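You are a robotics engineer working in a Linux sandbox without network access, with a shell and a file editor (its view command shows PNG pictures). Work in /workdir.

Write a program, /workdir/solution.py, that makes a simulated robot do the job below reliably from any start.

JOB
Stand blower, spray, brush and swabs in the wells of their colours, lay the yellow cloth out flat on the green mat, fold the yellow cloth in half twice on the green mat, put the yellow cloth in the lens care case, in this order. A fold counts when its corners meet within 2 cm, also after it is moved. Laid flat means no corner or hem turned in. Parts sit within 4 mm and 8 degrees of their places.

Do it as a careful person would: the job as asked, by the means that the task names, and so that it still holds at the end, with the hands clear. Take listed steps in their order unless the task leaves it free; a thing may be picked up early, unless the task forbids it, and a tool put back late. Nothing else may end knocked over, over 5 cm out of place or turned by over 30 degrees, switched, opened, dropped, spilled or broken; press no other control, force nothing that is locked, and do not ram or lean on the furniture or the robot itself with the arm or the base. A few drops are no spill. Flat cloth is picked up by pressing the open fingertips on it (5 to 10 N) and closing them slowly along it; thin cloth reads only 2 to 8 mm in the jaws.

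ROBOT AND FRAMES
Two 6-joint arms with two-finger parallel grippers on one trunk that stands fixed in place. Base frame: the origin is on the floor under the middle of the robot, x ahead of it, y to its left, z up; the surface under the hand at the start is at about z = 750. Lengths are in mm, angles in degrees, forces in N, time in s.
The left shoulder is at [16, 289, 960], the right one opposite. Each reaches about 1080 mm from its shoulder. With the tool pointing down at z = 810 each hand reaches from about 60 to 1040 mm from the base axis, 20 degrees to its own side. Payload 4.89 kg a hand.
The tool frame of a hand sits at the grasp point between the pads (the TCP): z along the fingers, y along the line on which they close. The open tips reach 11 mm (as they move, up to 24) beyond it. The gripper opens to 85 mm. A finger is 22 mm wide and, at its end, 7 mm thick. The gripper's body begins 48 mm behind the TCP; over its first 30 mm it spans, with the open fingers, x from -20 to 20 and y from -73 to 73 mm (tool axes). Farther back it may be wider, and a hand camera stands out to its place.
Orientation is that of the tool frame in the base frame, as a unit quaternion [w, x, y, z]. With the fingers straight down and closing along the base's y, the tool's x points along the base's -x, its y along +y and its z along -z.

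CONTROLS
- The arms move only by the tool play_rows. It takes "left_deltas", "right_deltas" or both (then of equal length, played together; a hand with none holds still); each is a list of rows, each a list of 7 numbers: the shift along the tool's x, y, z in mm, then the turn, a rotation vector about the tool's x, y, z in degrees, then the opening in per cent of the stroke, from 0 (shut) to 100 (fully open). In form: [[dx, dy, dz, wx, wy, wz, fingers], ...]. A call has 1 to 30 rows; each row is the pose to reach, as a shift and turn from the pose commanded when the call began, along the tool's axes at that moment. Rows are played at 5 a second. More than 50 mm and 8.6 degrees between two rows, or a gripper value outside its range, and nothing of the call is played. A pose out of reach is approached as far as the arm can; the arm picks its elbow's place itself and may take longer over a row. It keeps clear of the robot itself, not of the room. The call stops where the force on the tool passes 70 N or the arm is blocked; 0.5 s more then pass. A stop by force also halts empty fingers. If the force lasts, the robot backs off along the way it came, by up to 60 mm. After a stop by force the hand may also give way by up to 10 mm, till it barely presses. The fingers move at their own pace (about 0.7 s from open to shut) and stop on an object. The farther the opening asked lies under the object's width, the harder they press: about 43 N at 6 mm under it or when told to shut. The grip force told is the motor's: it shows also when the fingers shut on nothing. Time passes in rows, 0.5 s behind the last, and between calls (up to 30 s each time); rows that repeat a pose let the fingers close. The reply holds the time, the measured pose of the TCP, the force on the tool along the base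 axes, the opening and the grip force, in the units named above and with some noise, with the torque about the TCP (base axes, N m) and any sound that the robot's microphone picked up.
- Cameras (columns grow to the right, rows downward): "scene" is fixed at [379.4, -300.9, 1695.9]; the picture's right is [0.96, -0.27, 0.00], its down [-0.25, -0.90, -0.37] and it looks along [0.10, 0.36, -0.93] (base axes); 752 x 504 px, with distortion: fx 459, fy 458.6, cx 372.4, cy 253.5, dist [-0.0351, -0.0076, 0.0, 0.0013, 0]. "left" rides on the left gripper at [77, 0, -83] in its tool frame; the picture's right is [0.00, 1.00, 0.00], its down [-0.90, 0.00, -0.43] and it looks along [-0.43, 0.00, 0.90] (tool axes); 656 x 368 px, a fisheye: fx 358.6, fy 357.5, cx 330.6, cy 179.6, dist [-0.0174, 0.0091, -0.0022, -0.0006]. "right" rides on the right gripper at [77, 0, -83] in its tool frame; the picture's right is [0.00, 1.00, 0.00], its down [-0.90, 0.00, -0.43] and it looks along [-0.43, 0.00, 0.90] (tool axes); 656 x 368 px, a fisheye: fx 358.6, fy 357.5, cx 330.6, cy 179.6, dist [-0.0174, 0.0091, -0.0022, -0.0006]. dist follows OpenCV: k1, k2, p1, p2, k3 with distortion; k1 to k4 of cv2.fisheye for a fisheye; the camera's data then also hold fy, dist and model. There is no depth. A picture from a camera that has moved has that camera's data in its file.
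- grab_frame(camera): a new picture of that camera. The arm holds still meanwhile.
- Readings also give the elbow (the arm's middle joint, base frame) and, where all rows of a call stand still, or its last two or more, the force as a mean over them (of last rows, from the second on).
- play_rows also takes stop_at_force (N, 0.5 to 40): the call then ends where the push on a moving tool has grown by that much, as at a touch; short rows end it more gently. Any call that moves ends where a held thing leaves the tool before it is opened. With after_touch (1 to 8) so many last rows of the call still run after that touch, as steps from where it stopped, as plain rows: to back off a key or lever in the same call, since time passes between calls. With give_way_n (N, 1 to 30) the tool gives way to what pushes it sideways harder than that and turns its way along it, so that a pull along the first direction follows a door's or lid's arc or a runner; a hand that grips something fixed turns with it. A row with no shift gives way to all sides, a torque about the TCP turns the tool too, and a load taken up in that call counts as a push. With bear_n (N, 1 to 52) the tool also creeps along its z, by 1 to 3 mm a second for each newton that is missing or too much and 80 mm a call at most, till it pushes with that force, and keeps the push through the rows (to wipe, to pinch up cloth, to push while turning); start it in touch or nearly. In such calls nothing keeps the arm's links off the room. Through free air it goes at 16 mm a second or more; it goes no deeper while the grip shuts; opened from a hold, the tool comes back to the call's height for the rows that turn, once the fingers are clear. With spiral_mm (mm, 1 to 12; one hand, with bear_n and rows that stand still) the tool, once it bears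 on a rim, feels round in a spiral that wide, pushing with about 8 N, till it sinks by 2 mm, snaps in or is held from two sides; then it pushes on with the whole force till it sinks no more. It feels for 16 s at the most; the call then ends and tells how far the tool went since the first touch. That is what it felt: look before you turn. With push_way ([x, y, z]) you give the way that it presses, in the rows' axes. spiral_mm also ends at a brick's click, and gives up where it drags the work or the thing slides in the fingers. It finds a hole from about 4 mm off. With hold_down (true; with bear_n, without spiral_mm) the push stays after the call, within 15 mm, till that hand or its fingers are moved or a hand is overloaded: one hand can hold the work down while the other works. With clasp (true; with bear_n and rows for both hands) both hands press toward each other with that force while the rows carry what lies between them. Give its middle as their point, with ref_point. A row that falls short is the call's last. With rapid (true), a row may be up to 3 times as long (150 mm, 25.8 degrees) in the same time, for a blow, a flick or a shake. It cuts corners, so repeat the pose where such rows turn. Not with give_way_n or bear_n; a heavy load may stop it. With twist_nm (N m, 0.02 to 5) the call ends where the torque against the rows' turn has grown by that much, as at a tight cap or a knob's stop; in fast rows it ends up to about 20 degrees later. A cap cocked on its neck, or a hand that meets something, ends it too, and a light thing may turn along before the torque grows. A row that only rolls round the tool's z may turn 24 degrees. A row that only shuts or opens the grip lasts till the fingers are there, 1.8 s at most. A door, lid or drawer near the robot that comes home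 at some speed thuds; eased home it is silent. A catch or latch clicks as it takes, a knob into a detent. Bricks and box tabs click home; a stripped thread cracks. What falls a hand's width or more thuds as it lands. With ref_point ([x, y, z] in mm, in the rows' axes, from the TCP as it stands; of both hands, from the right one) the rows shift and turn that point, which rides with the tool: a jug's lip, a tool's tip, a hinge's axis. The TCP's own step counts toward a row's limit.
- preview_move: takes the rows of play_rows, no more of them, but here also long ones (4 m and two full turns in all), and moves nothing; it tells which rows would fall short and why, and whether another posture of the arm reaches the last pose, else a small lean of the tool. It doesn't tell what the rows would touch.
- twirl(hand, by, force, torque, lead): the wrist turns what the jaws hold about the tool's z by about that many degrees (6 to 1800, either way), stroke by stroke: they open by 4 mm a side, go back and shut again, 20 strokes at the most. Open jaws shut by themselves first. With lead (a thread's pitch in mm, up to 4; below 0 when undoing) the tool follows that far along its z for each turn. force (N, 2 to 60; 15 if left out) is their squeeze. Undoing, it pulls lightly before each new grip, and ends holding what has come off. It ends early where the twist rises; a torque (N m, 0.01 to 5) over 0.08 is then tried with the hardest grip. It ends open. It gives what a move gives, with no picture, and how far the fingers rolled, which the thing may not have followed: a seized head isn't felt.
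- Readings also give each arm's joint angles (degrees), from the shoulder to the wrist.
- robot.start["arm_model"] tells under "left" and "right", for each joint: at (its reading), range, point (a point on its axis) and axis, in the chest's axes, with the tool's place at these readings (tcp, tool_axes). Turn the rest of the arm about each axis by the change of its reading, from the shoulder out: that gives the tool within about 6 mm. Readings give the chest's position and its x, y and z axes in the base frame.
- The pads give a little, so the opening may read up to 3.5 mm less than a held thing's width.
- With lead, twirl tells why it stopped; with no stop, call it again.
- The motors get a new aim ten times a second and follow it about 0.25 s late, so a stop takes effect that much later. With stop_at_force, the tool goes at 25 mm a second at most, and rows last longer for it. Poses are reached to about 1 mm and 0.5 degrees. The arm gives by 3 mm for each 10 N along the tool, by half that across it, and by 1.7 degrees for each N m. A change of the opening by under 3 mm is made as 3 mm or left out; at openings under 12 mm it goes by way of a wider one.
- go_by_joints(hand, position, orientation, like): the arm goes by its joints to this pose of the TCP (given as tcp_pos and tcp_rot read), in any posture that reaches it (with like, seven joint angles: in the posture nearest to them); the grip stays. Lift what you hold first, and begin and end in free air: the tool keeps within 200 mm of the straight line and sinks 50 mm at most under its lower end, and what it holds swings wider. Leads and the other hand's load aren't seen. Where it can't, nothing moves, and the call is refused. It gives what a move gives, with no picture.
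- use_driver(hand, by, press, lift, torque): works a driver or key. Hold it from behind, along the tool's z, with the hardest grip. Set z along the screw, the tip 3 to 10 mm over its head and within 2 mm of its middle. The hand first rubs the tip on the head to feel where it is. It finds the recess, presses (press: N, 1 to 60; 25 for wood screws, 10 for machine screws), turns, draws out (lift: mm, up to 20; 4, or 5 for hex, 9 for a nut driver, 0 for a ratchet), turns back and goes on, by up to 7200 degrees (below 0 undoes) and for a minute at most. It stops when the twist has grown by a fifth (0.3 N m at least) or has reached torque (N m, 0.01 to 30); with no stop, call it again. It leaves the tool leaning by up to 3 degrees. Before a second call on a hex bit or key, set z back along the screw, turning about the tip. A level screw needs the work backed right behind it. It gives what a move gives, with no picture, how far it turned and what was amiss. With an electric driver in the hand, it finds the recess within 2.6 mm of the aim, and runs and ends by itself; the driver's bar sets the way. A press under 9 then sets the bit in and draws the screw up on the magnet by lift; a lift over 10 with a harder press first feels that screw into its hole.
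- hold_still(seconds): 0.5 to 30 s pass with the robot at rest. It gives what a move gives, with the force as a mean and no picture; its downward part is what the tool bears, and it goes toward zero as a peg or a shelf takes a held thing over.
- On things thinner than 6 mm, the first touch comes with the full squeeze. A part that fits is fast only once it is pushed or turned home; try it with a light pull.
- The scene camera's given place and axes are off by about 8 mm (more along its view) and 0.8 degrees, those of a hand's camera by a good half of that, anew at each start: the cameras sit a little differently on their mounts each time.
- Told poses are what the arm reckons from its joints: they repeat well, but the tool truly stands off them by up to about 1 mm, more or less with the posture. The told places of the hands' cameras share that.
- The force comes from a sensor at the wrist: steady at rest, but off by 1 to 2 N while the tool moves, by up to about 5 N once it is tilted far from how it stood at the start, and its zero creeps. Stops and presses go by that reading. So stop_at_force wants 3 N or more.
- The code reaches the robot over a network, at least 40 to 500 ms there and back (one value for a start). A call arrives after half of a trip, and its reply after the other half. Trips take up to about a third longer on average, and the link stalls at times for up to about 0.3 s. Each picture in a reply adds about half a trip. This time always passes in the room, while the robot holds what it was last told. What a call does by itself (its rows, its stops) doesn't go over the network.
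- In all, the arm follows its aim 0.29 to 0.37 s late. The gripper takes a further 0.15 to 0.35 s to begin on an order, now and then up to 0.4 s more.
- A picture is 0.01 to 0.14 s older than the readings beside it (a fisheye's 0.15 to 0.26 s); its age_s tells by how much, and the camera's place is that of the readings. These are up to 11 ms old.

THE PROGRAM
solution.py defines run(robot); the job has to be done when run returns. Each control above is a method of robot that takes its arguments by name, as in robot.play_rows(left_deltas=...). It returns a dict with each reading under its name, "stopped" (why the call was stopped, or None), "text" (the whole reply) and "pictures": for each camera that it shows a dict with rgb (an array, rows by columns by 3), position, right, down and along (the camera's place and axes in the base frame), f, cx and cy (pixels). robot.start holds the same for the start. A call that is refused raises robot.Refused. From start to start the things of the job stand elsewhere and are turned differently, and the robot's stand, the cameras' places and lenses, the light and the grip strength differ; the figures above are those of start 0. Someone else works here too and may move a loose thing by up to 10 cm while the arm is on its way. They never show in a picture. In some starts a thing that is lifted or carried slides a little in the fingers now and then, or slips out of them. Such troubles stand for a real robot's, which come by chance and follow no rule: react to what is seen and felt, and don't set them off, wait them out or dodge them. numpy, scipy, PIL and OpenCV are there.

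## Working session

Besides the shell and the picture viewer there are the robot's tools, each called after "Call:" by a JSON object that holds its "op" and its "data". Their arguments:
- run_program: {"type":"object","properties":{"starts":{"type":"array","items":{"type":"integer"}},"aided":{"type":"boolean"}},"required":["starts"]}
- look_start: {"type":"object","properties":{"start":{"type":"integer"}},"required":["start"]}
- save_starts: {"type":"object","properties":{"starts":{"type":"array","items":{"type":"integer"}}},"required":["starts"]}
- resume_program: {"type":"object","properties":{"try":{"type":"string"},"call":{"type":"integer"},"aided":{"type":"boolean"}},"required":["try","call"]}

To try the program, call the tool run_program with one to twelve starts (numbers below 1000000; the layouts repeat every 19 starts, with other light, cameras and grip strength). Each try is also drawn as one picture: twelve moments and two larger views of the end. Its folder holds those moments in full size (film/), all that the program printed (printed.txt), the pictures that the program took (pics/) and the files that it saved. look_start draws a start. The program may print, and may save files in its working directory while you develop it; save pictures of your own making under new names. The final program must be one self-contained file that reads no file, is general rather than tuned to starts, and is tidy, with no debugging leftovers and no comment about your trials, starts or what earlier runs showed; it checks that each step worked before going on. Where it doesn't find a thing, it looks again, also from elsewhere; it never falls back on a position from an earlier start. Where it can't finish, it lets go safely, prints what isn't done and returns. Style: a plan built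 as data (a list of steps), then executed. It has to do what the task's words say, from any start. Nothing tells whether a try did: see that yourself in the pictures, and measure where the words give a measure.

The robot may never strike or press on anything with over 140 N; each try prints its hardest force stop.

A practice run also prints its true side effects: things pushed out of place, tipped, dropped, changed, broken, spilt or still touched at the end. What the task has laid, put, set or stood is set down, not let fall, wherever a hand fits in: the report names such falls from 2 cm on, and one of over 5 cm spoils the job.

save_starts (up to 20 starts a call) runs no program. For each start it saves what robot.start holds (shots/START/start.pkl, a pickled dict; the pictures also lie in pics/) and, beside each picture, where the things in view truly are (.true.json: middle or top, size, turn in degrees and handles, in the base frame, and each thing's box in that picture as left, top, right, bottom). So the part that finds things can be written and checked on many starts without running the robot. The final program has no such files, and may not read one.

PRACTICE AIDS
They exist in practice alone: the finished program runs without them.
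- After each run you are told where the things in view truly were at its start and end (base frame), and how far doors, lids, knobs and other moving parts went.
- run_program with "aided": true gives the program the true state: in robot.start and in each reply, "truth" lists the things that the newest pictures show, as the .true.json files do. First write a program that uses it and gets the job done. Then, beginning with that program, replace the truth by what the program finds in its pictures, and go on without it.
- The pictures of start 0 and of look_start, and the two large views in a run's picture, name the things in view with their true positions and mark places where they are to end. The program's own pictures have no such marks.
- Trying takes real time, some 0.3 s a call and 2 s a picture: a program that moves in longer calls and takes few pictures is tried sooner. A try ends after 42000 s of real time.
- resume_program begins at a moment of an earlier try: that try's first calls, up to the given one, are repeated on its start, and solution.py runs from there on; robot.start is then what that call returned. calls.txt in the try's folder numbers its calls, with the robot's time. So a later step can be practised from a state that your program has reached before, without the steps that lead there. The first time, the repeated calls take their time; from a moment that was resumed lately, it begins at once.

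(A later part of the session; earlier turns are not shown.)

```bash
cd /workdir; cat dev/src/20_vision.py
```

```text
# ---------------------------------------------------------------- colours

# Hue range (0 to 180, may wrap), least saturation, least brightness.
COLOURS = {
    'wood': (170, 15, 45, 30),
    'orange': (5, 18, 120, 70),
    'yellow': (18, 36, 70, 45),
    'green': (40, 88, 70, 25),
    'blue': (98, 120, 80, 35),
    'purple': (128, 165, 70, 30),
}


def is_colour(rgb, name):
    low, high, saturation, brightness = COLOURS[name]
    h, s, v = cv2.split(cv2.cvtColor(rgb, cv2.COLOR_RGB2HSV))
    hue = (h >= low) & (h <= high) if low < high else (h >= low) | (h <= high)
    return hue & (s >= saturation) & (v >= brightness)


def ramp(x, low, high):
    return np.clip((x - low) / (high - low), 0, 1).astype(np.float32)


def likeness(rgb, name):
    """How much each pixel looks like the paint of an item or of its well, 0 to 1."""
    soft = cv2.GaussianBlur(rgb, (0, 0), 0.7)
    r, g, b = np.moveaxis(soft.astype(np.float32) + 4, -1, 0)
    top = np.maximum(np.maximum(r, g), b)
    colourless = ramp((top - np.minimum(np.minimum(r, g), b)) / top, 0.42, 0.25)
    if name == 'plain':
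        return colourless
    if name == 'dark':
        return ramp(r / np.median(r), 0.75, 0.45)
    if name == 'orange':
        hue, wood = (g - b) / np.maximum(r - b, 1), is_colour(soft, 'wood')
        deep = ramp((g - b) / top, 0.15, 0.27) * ramp(g / b / np.percentile(np.append((g / b)[wood], 1.15), 25), 1.3, 1.75)
        glaring = ramp(hue - np.percentile(np.append(hue[wood], 0.22), 25), 0.1, 0.15) * ramp(hue, 0.62, 0.55) * ramp(r, 175, 205)
        return np.maximum(is_colour(soft, name) * deep, glaring * ramp((r - b) / r, 0.3, 0.42))
    if name == 'green':
        return is_colour(soft, name) * ramp(b / g, 0.67, 0.57)
    return is_colour(soft, name).astype(np.float32)


def largest_patch(mask):
    labels, count = ndimage.label(mask)
    return labels == 1 + np.argmax(np.bincount(labels.ravel())[1:]) if count else mask


def climb(score, start, steps):
    """The nearest maximum of a score."""
    start = np.asarray(start, float)
    found = minimize(lambda x: -score(x), start, method='Nelder-Mead',
                     options={'initial_simplex': np.vstack([start, start + np.diag(steps)]),
                              'xatol': 0.03, 'fatol': 1e-4})
    return found.x, -found.fun


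def grid(*ranges):
    """All combinations of (half width, step) offsets."""
    axes = [np.arange(-half, half + step / 2, step) for half, step in ranges]
    return np.stack(np.meshgrid(*axes, indexing='ij'), -1).reshape(-1, len(axes))


# ---------------------------------------------------------------- the mat

MAT_SIZE = np.array([296.0, 320.0])
Spot = namedtuple('Spot', 'middle angle')


def find_mat(views, near, half):
    """The mat, placed by its near, far and right edges; the case may cover its left part."""
    plans = [Plan(view, near, half, MAT_Z, 2.0) for view in views]
    green = np.any([is_colour(p.rgb, 'green') & p.seen for p in plans], axis=0)
    patch = largest_patch(ndimage.binary_opening(green, np.ones((9, 9))))
    if patch.sum() * 4 < 0.3 * MAT_SIZE.prod():
        return None
    points = plans[0].xy[patch & ~ndimage.binary_erosion(patch)]
    angle = min(np.arange(-20, 20.1, 0.25),
                key=lambda a: np.ptp(turned(points, -a)[:, 0]) - np.percentile(turned(points - points.mean(0), -a)[:, 1], 1)
                + np.percentile(turned(points - points.mean(0), -a)[:, 1], 12))
    x, y = turned(points, -angle).T
    if abs(np.ptp(x) - MAT_SIZE[0]) > 25:
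        return None
    middle = [(x.min() + x.max()) / 2, np.percentile(y, 6) - 1 + MAT_SIZE[1] / 2]
    return Spot(turned(middle, angle), float(angle))


# ---------------------------------------------------------------- the items

# parts: (colour, [(height, radius), ...]) from the foot up; well: place in the case's own axes.
Item = namedtuple('Item', 'name colour parts width grip_height well well_radius')
ITEMS = (
    Item('blower', 'orange', [('orange', [(0, 17), (20, 17), (32, 22), (52, 22), (68, 8)]),
                              ('dark', [(68, 6.5), (98, 2)])], 44, 56, (-68, 98.3), 20),
    Item('spray', 'blue', [('blue', [(0, 15), (58, 15)]),
                           ('plain', [(58, 9), (68, 9), (68.1, 6.5), (83, 6.5)])], 30, 53, (-18, 98.3), 18),
    Item('brush', 'green', [('green', [(0, 11), (48, 11)]), (None, [(48, 8.5), (60, 8.5)]),
                            ('plain', [(60, 8), (78, 11.5), (88, 6)])], 22, 50, (27, 98.3), 14),
    Item('swabs', 'purple', [('purple', [(0, 13), (62, 13)]),
                             ('plain', [(62, 14), (74, 14)])], 28, 58, (71, 98.3), 16),
)
CIRCLE = np.array([unit(a) for a in range(0, 360, 6)])


def item_height(item):
    return item.parts[-1][1][-1][0]


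def slices(item):
    """Height, radius and part number of thin slices of an item."""
    rows = []
    for number, (_, profile) in enumerate(item.parts):
        heights, radii = np.array(profile, float).T
        for h in np.linspace(heights[0], heights[-1], int(np.ptp(heights) / 2) + 1):
            rows.append((h, np.interp(h, heights, radii), number))
    return np.array(rows).T


def discs(item, eye, foot):
    """An upright item's slices as the eye throws them on the level of its foot."""
    heights, radii, numbers = slices(item)
    gain = (eye[2] - foot[2]) / (eye[2] - foot[2] - heights)
    return eye[:2] + (foot[:2] - eye[:2]) * gain[:, None], radii * gain, numbers.astype(int)


def outline(middles, radii):
    """Points and outward normals round a union of discs."""
    points = middles[:, None] + radii[:, None, None] * CIRCLE
    depth = (radii - norm(points[:, :, None] - middles)).max(axis=2)
    points, normals = points[depth < 0.02], np.broadcast_to(CIRCLE, points.shape)[depth < 0.02]
    _, keep = np.unique(np.round(points / 2.5), axis=0, return_index=True)
    return points[keep], normals[keep]


def item_scores(view, item, feet):
    """For each foot place, how well the colours show the item upright there; and the share of it in view."""
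    feet = np.asarray(feet, float)
    maps = {c: likeness(view.rgb, c) for c, _ in item.parts if c}
    clear = (view.clear * ~is_colour(view.rgb, 'yellow')).astype(np.float32)
    away = feet[:, :2] - view.eye[:2]
    distances = norm(away)
    along = away / np.maximum(distances, 1e-6)[:, None]
    across = along[:, ::-1] * [-1, 1]
    scores, shares = np.zeros(len(feet)), np.zeros(len(feet))
    bands = np.round(distances / 20)
    for band in np.unique(bands):
        chosen = np.flatnonzero(bands == band)
        foot = at(view.eye[:2] + [distances[chosen].mean(), 0], feet[0, 2])
        middles, radii, numbers = discs(item, view.eye, foot)
        middles = middles - foot[:2]
        rim, normals = outline(middles, radii)
        cells = grid((2 * radii.max() + middles[-1, 0], 3.0), (radii.max(), 3.0))
        inside = norm(cells[:, None] - middles) < radii
        owner = np.where(inside, numbers, -1).max(axis=1)

        def mean_of(image, local, most):
            local = local[np.linspace(0, len(local) - 1, min(most, len(local))).astype(int)]
            xy = (feet[chosen, None, :2] + local[:, :1] * along[chosen, None] + local[:, 1:] * across[chosen, None])
            points = np.dstack([xy, np.full(xy.shape[:2], feet[0, 2])])
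            seen = view.sample(clear, points)
            return (view.sample(image, points) * seen).sum(axis=1) / np.maximum(seen.sum(axis=1), 1), seen.mean(axis=1)

        body = cells[owner == 0] if (owner == 0).sum() > 5 else rim
        head_colour = item.parts[-1][0]
        in_body, share = mean_of(maps[item.colour], body, 50)
        round_body, _ = mean_of(maps[item.colour], rim + 4 * normals, 40)
        in_head, _ = mean_of(maps[head_colour], cells[owner == len(item.parts) - 1], 25)
        scores[chosen] = (in_body - round_body) * (0.4 + 0.6 * in_head)
        shares[chosen] = share
    return scores, shares


def edge_score(view, item, foot):
    """A score of the sideways shift of an upright item: the colour step across its outline."""
    plan = Plan(view, foot, 230, foot[2], 0.75)
    logs = np.log(cv2.GaussianBlur(plan.rgb.astype(np.float32), (0, 0), 0.8) + 12)
    layers = [logs[..., 1] * 0.7, (logs[..., 0] - logs[..., 1]) * 1.5, (logs[..., 1] - logs[..., 2]) * 1.5]
    middles, radii, _ = discs(item, view.eye, foot)
    rim, normals = outline(middles, radii)
    nearest = np.abs(norm(rim[:, None] - middles) - radii).argmin(axis=1)
    gain = (radii / slices(item)[1])[nearest, None]
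    keep = plan.read(ndimage.binary_erosion(plan.seen, iterations=6) * 1.0, rim) > 0.9
    rim, normals, gain = rim[keep], normals[keep], gain[keep]

    def score(shift):
        points = rim + gain * np.asarray(shift)[..., None, :]
        steps = [plan.read(layer, points + 1.2 * normals) - plan.read(layer, points - 1.2 * normals) for layer in layers]
        return np.sqrt(np.sqrt(np.square(steps).sum(axis=0))).sum(axis=-1) / 60
    return score


def find_item(views, item, near, half, level=TABLE_Z, exclude=None):
    """Where an item stands upright, or None."""
    def best_of(places):
        feet = np.column_stack([places, np.full(len(places), level)])
        scores, shares = np.moveaxis(np.array([item_scores(v, item, feet) for v in views]), 1, 0)
        weights = ramp(shares, 0.3, 0.7)
        total = (scores * weights).sum(axis=0) / np.maximum(weights.sum(axis=0), 1)
        return places[total.argmax()], total.max()

    places = np.asarray(near) + grid((half, 4.0), (half, 4.0))
    if exclude is not None:
        places = places[~exclude(places)]
    place, score = best_of(places)
    place, score = best_of(place + grid((6, 1.0), (6, 1.0)))
    note('item', item.name, place, score)
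    if score < 0.25:
        return None
    edges = [edge_score(v, item, at(place, level)) for v in views]
    shifts = grid((4, 1.0), (4, 1.0))
    start = shifts[sum(edge(shifts) for edge in edges).argmax()]
    return place + climb(lambda x: sum(edge(x) for edge in edges), start, [0.5, 0.5])[0]


# ---------------------------------------------------------------- the case

CASE_SIZE = np.array([200.0, 275.0])
CASE_TOP_Z, WELL_TOP_Z, CASE_FLOOR_Z = 779.0, 772.0, 755.0
TRAY_MIDDLE, TRAY_SIZE = np.array([0.0, -38.0]), np.array([194.0, 193.0])
CASE_WALLS = [((-98.5, -136), (-98.5, 136)), ((98.5, -136), (98.5, 136)), ((-98.5, -136), (98.5, -136)),
              ((-98.5, 136), (98.5, 136)), ((-98.5, 60), (98.5, 60))]


def on_case(case, local):
    return case.middle + turned(local, case.angle)


def ridge_score(view, points, normals, z, width):
    """A score of the case's place: how much brighter than their sides the given thin rims are."""
    image = np.log(cv2.GaussianBlur(view.rgb.astype(np.float32).sum(axis=2), (0, 0), 0.8) + 30)
    local = points + np.array([0, -width, width])[:, None, None] * normals
    clear = cv2.erode(view.clear, np.ones((5, 5)), borderValue=0)

    def score(x):
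        xy = turned(local, x[2]) + x[:2]
        uv = view.project(np.dstack([xy, np.full(xy.shape[:2], z + (x[3] if len(x) > 3 else 0))]))
        index = [uv[..., 1], uv[..., 0]]
        rim, one, other = ndimage.map_coordinates(image, index, order=1, mode='nearest')
        seen = ndimage.map_coordinates(clear, index, order=0).all(axis=0)
        return (np.tanh(2 * rim - one - other) * seen).sum() / len(points)
    return score


def wall_score(view):
    points = np.concatenate([np.linspace(a, b, 40) for a, b in CASE_WALLS])
    normals = np.concatenate([[(1, 0) if a[0] == b[0] else (0, 1)] * 40 for a, b in CASE_WALLS])
    return ridge_score(view, points, normals, CASE_TOP_Z, 3.5)


def ring_score(view, items):
    points = np.concatenate([item.well + item.well_radius * CIRCLE for item in items])
    return ridge_score(view, points, np.concatenate([CIRCLE] * len(items)), WELL_TOP_Z, 2.6)


def find_case(views, near, half):
    """The case, by its grey shape and the colours of its wells, then by the rims of its walls."""
    step = 4.0
    plans = [Plan(view, near, half + 200, WELL_TOP_Z + 4, step / 2) for view in views]
    seen = np.maximum(sum(p.seen.astype(np.float32) for p in plans), 1)

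    def merged(maps, size):
        return cv2.blur(sum(m * p.seen for m, p in zip(maps, plans)).astype(np.float32) / seen, (size, size))

    grey = merged([2 * likeness(p.rgb, 'plain') - 1 for p in plans], 5)
    paints = [merged([likeness(p.rgb, item.colour) for p in plans], 19) for item in ITEMS]
    body = grid((88, 44), (125, 25))
    body = body[body[:, 1] < 60]
    edge = np.concatenate([np.linspace(a, b, 6, endpoint=False) for a, b in
                           zip(box_corners(0, CASE_SIZE + 34), np.roll(box_corners(0, CASE_SIZE + 34), 1, axis=0))])
    margin, size = int(200 / (step / 2)), len(grey)

    def shifted(image, local, angle):
        rows, cols = np.round(turned(local, angle) / (step / 2)).astype(int) + margin
        return image[rows:rows + size - 2 * margin:2, cols:cols + size - 2 * margin:2]

    best = (-np.inf, None)
    for angle in np.arange(0, 360, 4.0):
        shape = (sum(shifted(grey, p, angle) for p in body) / len(body)
                 - sum(shifted(grey, p, angle) for p in edge) / len(edge))
        colour = sum(np.minimum(shifted(paint, item.well, angle), 0.3) for paint, item in zip(paints, ITEMS))
        total = (shape + colour) * (colour > 0.35)
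        index = np.unravel_index(total.argmax(), total.shape)
        if total[index] > best[0]:
            best = (total[index], np.array([*plans[0].xy[margin + 2 * index[0], margin + 2 * index[1]], angle]))
    if best[0] < 1.2:
        return None
    rims = [score for view in views for score in (wall_score(view), ring_score(view, ITEMS))]

    def score(x):
        return sum(rim(x) for rim in rims) / len(views)

    for reach in ((24, 9, 3), (33, 33, 7.5)):
        guess = best[1]
        for offsets in (grid(*zip(reach, (3, 3, 1.5))), grid((3, 1), (3, 1), (1.5, 0.5))):
            guess = max(guess + np.column_stack([turned(offsets[:, :2], guess[2]), offsets[:, 2]]), key=score)
        guess, height = climb(score, guess, [0.5, 0.5, 0.3])
        note('case', guess, best[0], height)
        if height > 0.33:
            return Spot(guess[:2], wrap(guess[2]))
    return None


def find_well(view, case, item, empty):
    """From close by: the case as its bright rims show it, set by the item's own well; None if they are elsewhere."""
    rings, walls, own = ring_score(view, empty), wall_score(view), ring_score(view, [item])
    guess = np.array([*case.middle, case.angle])
    guess = max(guess + grid((6, 1), (6, 1), (0, 1)), key=lambda x: rings(x) + walls(x))
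    guess, _ = climb(lambda x: rings(x) + walls(x), [*guess, 0], [0.5, 0.5, 0.3, 1.0])
    shift, height = climb(lambda x: own([*(guess[:2] + x), *guess[2:]]), [0, 0], [0.4, 0.4])
    note('well', guess, shift, height)
    return Spot(guess[:2] + shift, wrap(guess[2])) if height > 0.25 and norm(shift) < 2.5 else None


# ---------------------------------------------------------------- items in any pose

UP = np.array([0.0, 0.0, 1.0])
Sight = namedtuple('Sight', 'foot axis')     # axis: the way from the foot to the head


def tilt_of(axis):
    return float(np.degrees(np.arccos(np.clip(axis[2], -1, 1))))


def swung(axis, by):
    """An axis swung about two directions across it, by degrees."""
    across = np.linalg.svd(axis[None])[2][1:]
    return Rot.from_rotvec(np.asarray(by) @ across, degrees=True).apply(axis)


def hull(pixels):
    return cv2.convexHull(np.int32(pixels.reshape(-1, 2) * 8))


def well_mask(view, item, case, margin):
    """The pixels that an item's well takes up."""
    mask, rim = np.zeros_like(view.clear), on_case(case, item.well + (item.well_radius + margin) * CIRCLE)
    well = view.project([[at(xy, z) for xy in rim] for z in (CASE_FLOOR_Z + 1, WELL_TOP_Z)])
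    if well.min() > -999:
        cv2.fillConvexPoly(mask, hull(well), 1, shift=3)
    return mask > 0


def paint_of(view, item, case, seated=False):
    """How much each pixel shows an item's paint, and where that can be told: not behind fingers or cloth, nor at its empty well."""
    telling = view.clear * ~is_colour(view.rgb, 'yellow') * (seated | ~well_mask(view, item, case, 3.5))
    return likeness(view.rgb, item.colour) * telling, telling


def paint_places(views, item, case, near):
    """The middles of patches of an item's colour and size, the nearest first."""
    places = []
    for view in views:
        plan = Plan(view, near, 600, TABLE_Z + 25, 3.0)
        paint = view.sample(paint_of(view, item, case)[0], np.dstack([plan.xy, np.full(plan.seen.shape, plan.z)]))
        count, _, stats, middles = cv2.connectedComponentsWithStats(np.uint8(ndimage.binary_opening(paint > 0.5, np.ones((3, 3)))))
        for area, place in zip(stats[1:, cv2.CC_STAT_AREA] * 9, plan.place(middles[1:])):
            if 200 < area < 6000 and all(norm(place - known) > 45 for known in places):
                places.append(place)
    return sorted(places, key=lambda place: norm(place - near))


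class Patch:
    """The patch of an item's colour that a view shows round a point, to compare with drawings of the item."""

    def __init__(self, view, item, point, case, seated=False):
        self.view = view
        self.well = well_mask(view, item, case, 1.0) & seated
        paint, self.telling = paint_of(view, item, case, seated)
        labels = ndimage.label(ndimage.binary_opening(paint > 0.4, np.ones((3, 3))))[0]
        uv = view.project(point + grid((24, 4), (24, 4), (0, 1))).round().astype(int)
        met = np.unique(ndimage.map_coordinates(labels, uv.T[::-1], order=0))
        self.paint = paint * ndimage.binary_dilation(np.isin(labels, met[met > 0]), iterations=2)
        self.area = self.paint.sum()
        knots = np.array([(*knot, number) for number, (_, profile) in enumerate(item.parts, 1) for knot in profile])
        self.heights, self.radii, self.numbers = knots.T
        self.pieces = np.flatnonzero(np.diff(self.numbers) == 0)

    def drawing(self, sight):
        """A window of the picture, and the number of the part that each of its pixels would show."""
        middles = sight.foot + self.heights[:, None] * sight.axis
        uv = self.view.project(middles[:, None] + self.radii[:, None, None] * (CIRCLE[::3] @ np.linalg.svd(sight.axis[None])[2][1:]))
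        low, high = (np.int32(np.clip(edge, 0, self.paint.shape[::-1])) for edge in (uv.min(axis=(0, 1)) - 8, uv.max(axis=(0, 1)) + 8))
        parts = np.zeros(np.maximum(high - low, 0)[::-1], np.uint8)
        for k in self.pieces[::1 if (self.view.eye - middles[1]) @ sight.axis > 0 else -1] if parts.size else []:
            cv2.fillConvexPoly(parts, hull(uv[k:k + 2] - low), int(self.numbers[k]), shift=3)
        return np.s_[low[1]:high[1], low[0]:high[0]], parts

    def overlap(self, sight):
        """The share that the patch and the drawn body have in common."""
        window, parts = self.drawing(sight)
        body = ((parts == 1) | (parts == 0) & self.well[window]) & (self.telling[window] > 0)
        common = self.paint[window][body].sum()
        return common / max(body.sum() + (self.paint[window].sum() * 3 + self.area) / 4 - common, 1)

    def head_contrast(self, sight):
        """How much the place of the drawn head differs from what is round it, 0 to 1."""
        window, parts = self.drawing(sight)
        head = (parts > 1) & (self.telling[window] > 0)
        beside = ndimage.binary_dilation(head, iterations=6) & ~ndimage.binary_dilation(parts > 0, iterations=2)
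        if head.sum() < 10 or beside.sum() < 10:
            return 0.0
        logs = np.log(self.view.rgb[window] + 20.0)
        return np.minimum(norm(logs[head][:, None] - logs[beside][::4]).min(axis=1) * 3, 1).mean()

    def pixels(self):
        return np.argwhere(self.paint > 0.5)[:, ::-1]


def fit_item(views, item, near, case):
    """How an item stands or lies, from views at some distance from each other; None if it is not there."""
    patches = [Patch(view, item, at(near, TABLE_Z + 25), case) for view in views]
    if min(patch.area for patch in patches) < 100:
        return None
    height = min(np.arange(TABLE_Z + 8, TABLE_Z + 70, 2),
                 key=lambda z: np.ptp([p.view.on_level(p.pixels().mean(axis=0), z)[0] for p in patches], axis=0).sum())
    middle, way = line_through(np.concatenate([p.view.on_level(p.pixels()[::5], height) for p in patches]))
    fits = []
    for seed in (UP, at(way, 0), at(-way, 0)):
        def sight(x):
            axis = swung(seed, x[3:])
            return Sight(x[:3] - axis * item.parts[0][1][-1][0] / 2, axis)

        best = [*middle, height, 0, 0]
        for scale in (1.0, 0.4):
            best, overlap = climb(lambda x: np.mean([p.overlap(sight(x)) for p in patches]), best, scale * np.array([4, 4, 4, 15, 15]))
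        fits.append((overlap + 0.3 * np.mean([p.head_contrast(sight(best)) for p in patches]), overlap, sight(best)))
    note('fits', [(round(float(f[0]), 2), round(float(f[1]), 2), f[2].foot.round(), f[2].axis.round(2)) for f in fits])
    _, overlap, found = max(fits, key=lambda fit: fit[0])
    return found if overlap > 0.55 else None


def stands_at(view, item, foot, case, tilt):
    """Whether a view shows an item on a place, upright within an angle."""
    seated = foot[2] == CASE_FLOOR_Z
    patch = Patch(view, item, foot + 38 * UP, case, seated)

    def sight(x):
        return Sight(foot + at(x[2:], 0), swung(UP, x[:2]))

    best, share = climb(lambda x: patch.overlap(sight(x)) - 0.004 * norm(x[2:]) ** 2, np.zeros(4), [4, 4, 1, 1])
    note('stands', item.name, norm(best[:2]), best[2:], share)
    return share > (0.65 if seated else 0.5) and norm(best[:2]) < tilt


def slid_by(view, item, foot, case):
    """How far a held item has slid down from where its foot should be; None if it is far down or askew."""
    patch = Patch(view, item, foot + 30 * UP, case)
    overlap, slide = max((patch.overlap(Sight(foot - slide * UP, UP)), slide) for slide in range(-3, 20))
    note('slid', item.name, slide, overlap)
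    return slide if overlap > (0.6 if item.colour == 'orange' else 0.8) and slide < 9 else None


# ---------------------------------------------------------------- the cloth

CLOTH_SIDE = 246.0
SPACING = 2.0       # between the points of an outline

# inward: heading of the bisector into the cloth; rise: how far two views of it differ, nil where it lies flat.
Corner = namedtuple('Corner', 'tip inward angle rise index')
# outline: anticlockwise from above; middle, size, angle: the smallest rectangle round it.
Cloth = namedtuple('Cloth', 'outline corners area middle size angle')


def cross(a, b):
    return a[..., 0] * b[..., 1] - a[..., 1] * b[..., 0]


def area_of(outline):
    return cross(outline, np.roll(outline, -1, axis=0)).sum() / 2


def line_through(points):
    """A point and the direction of the best line through points."""
    middle = points.mean(axis=0)
    way = np.linalg.svd(points - middle, full_matrices=False)[2][0]
    return middle, way * np.sign(way @ (points[-1] - points[0]))


def meeting(a, b):
    return a[0] + a[1] * cross(b[0] - a[0], b[1]) / cross(a[1], b[1])


def yellow_patch(plan):
    yellow = ndimage.binary_opening(is_colour(cv2.GaussianBlur(plan.rgb, (0, 0), 0.8), 'yellow'), np.ones((3, 3)))
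    return ndimage.binary_fill_holes(largest_patch(yellow & plan.seen))


def outline_of(plan, patch):
    contours, _ = cv2.findContours(patch.astype(np.uint8), cv2.RETR_EXTERNAL, cv2.CHAIN_APPROX_NONE)
    points = ndimage.gaussian_filter1d(plan.place(contours[0][:, 0]), 1.5, axis=0, mode='wrap')
    points = points if area_of(points) > 0 else points[::-1]
    points = np.vstack([points, points[:1]])
    along = np.concatenate([[0], np.cumsum(norm(np.diff(points, axis=0)))])
    return np.column_stack([np.interp(np.arange(0, along[-1], SPACING), along, c) for c in points.T])


def corners_of(outline, rises):
    """The pointed places of an outline."""
    before, after = outline - np.roll(outline, 9, axis=0), np.roll(outline, -9, axis=0) - outline
    turns = np.degrees(np.arctan2(cross(before, after), (before * after).sum(axis=1)))
    rises = ndimage.uniform_filter1d(rises, 31, mode='wrap')
    corners = []
    for index in np.flatnonzero((turns > 35) & (turns == ndimage.maximum_filter1d(turns, 15, mode='wrap'))):
        one, two = (line_through(outline.take(index + way * np.arange(2, 17), axis=0, mode='wrap')) for way in (1, -1))
        angle = wrap(heading(two[1]) - heading(one[1]), 180)
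        if 20 < angle < 150:
            tip = meeting(one, two)
            tip = tip if norm(tip - outline[index]) < 5 else outline[index]
            corners.append(Corner(tip, heading(one[1]) + angle / 2, angle, rises[index], index))
    return corners


def find_cloth(views, near, level=MAT_Z, whole=True, half=300):
    """The cloth as far as the views agree on it; with `whole`, None unless each shows all of it."""
    plans = [Plan(view, near, half, level + 2) for view in views]
    patches = [yellow_patch(plan) for plan in plans]
    if whole and any((patch & ~ndimage.binary_erosion(plan.seen, iterations=3)).any() for plan, patch in zip(plans, patches)):
        return None
    common = largest_patch(np.all(patches, axis=0))
    if common.sum() < 3000:
        return None
    outline = outline_of(plans[0], common)
    rises = plans[0].read(ndimage.distance_transform_edt(np.any(patches, axis=0)), outline) - 1
    middle, size, angle = cv2.minAreaRect(outline.astype(np.float32))
    size = size[::-1] if abs(wrap(angle, 0, 180)) > 45 else size
    return Cloth(outline, corners_of(outline, rises), common.sum(), np.array(middle), np.array(size), wrap(angle, 0, 90))


def corner_near(cloth, xy, within):
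    corners = [c for c in (cloth.corners if cloth else []) if norm(c.tip - xy) < within]
    return min(corners, key=lambda c: norm(c.tip - xy), default=None)


def is_flat(cloth, allowance):
    """Four square corners, a full side apart, round the full area: no corner or hem is turned in."""
    tips = np.array([c.tip for c in cloth.corners if abs(c.angle - 90) < 13 + allowance]).reshape(-1, 2)
    return (len(tips) == 4 and np.abs(norm(tips - np.roll(tips, 1, axis=0)) - CLOTH_SIDE).max() < 7 + allowance
            and cloth.area > CLOTH_SIDE * (CLOTH_SIDE - 4 - allowance))
```

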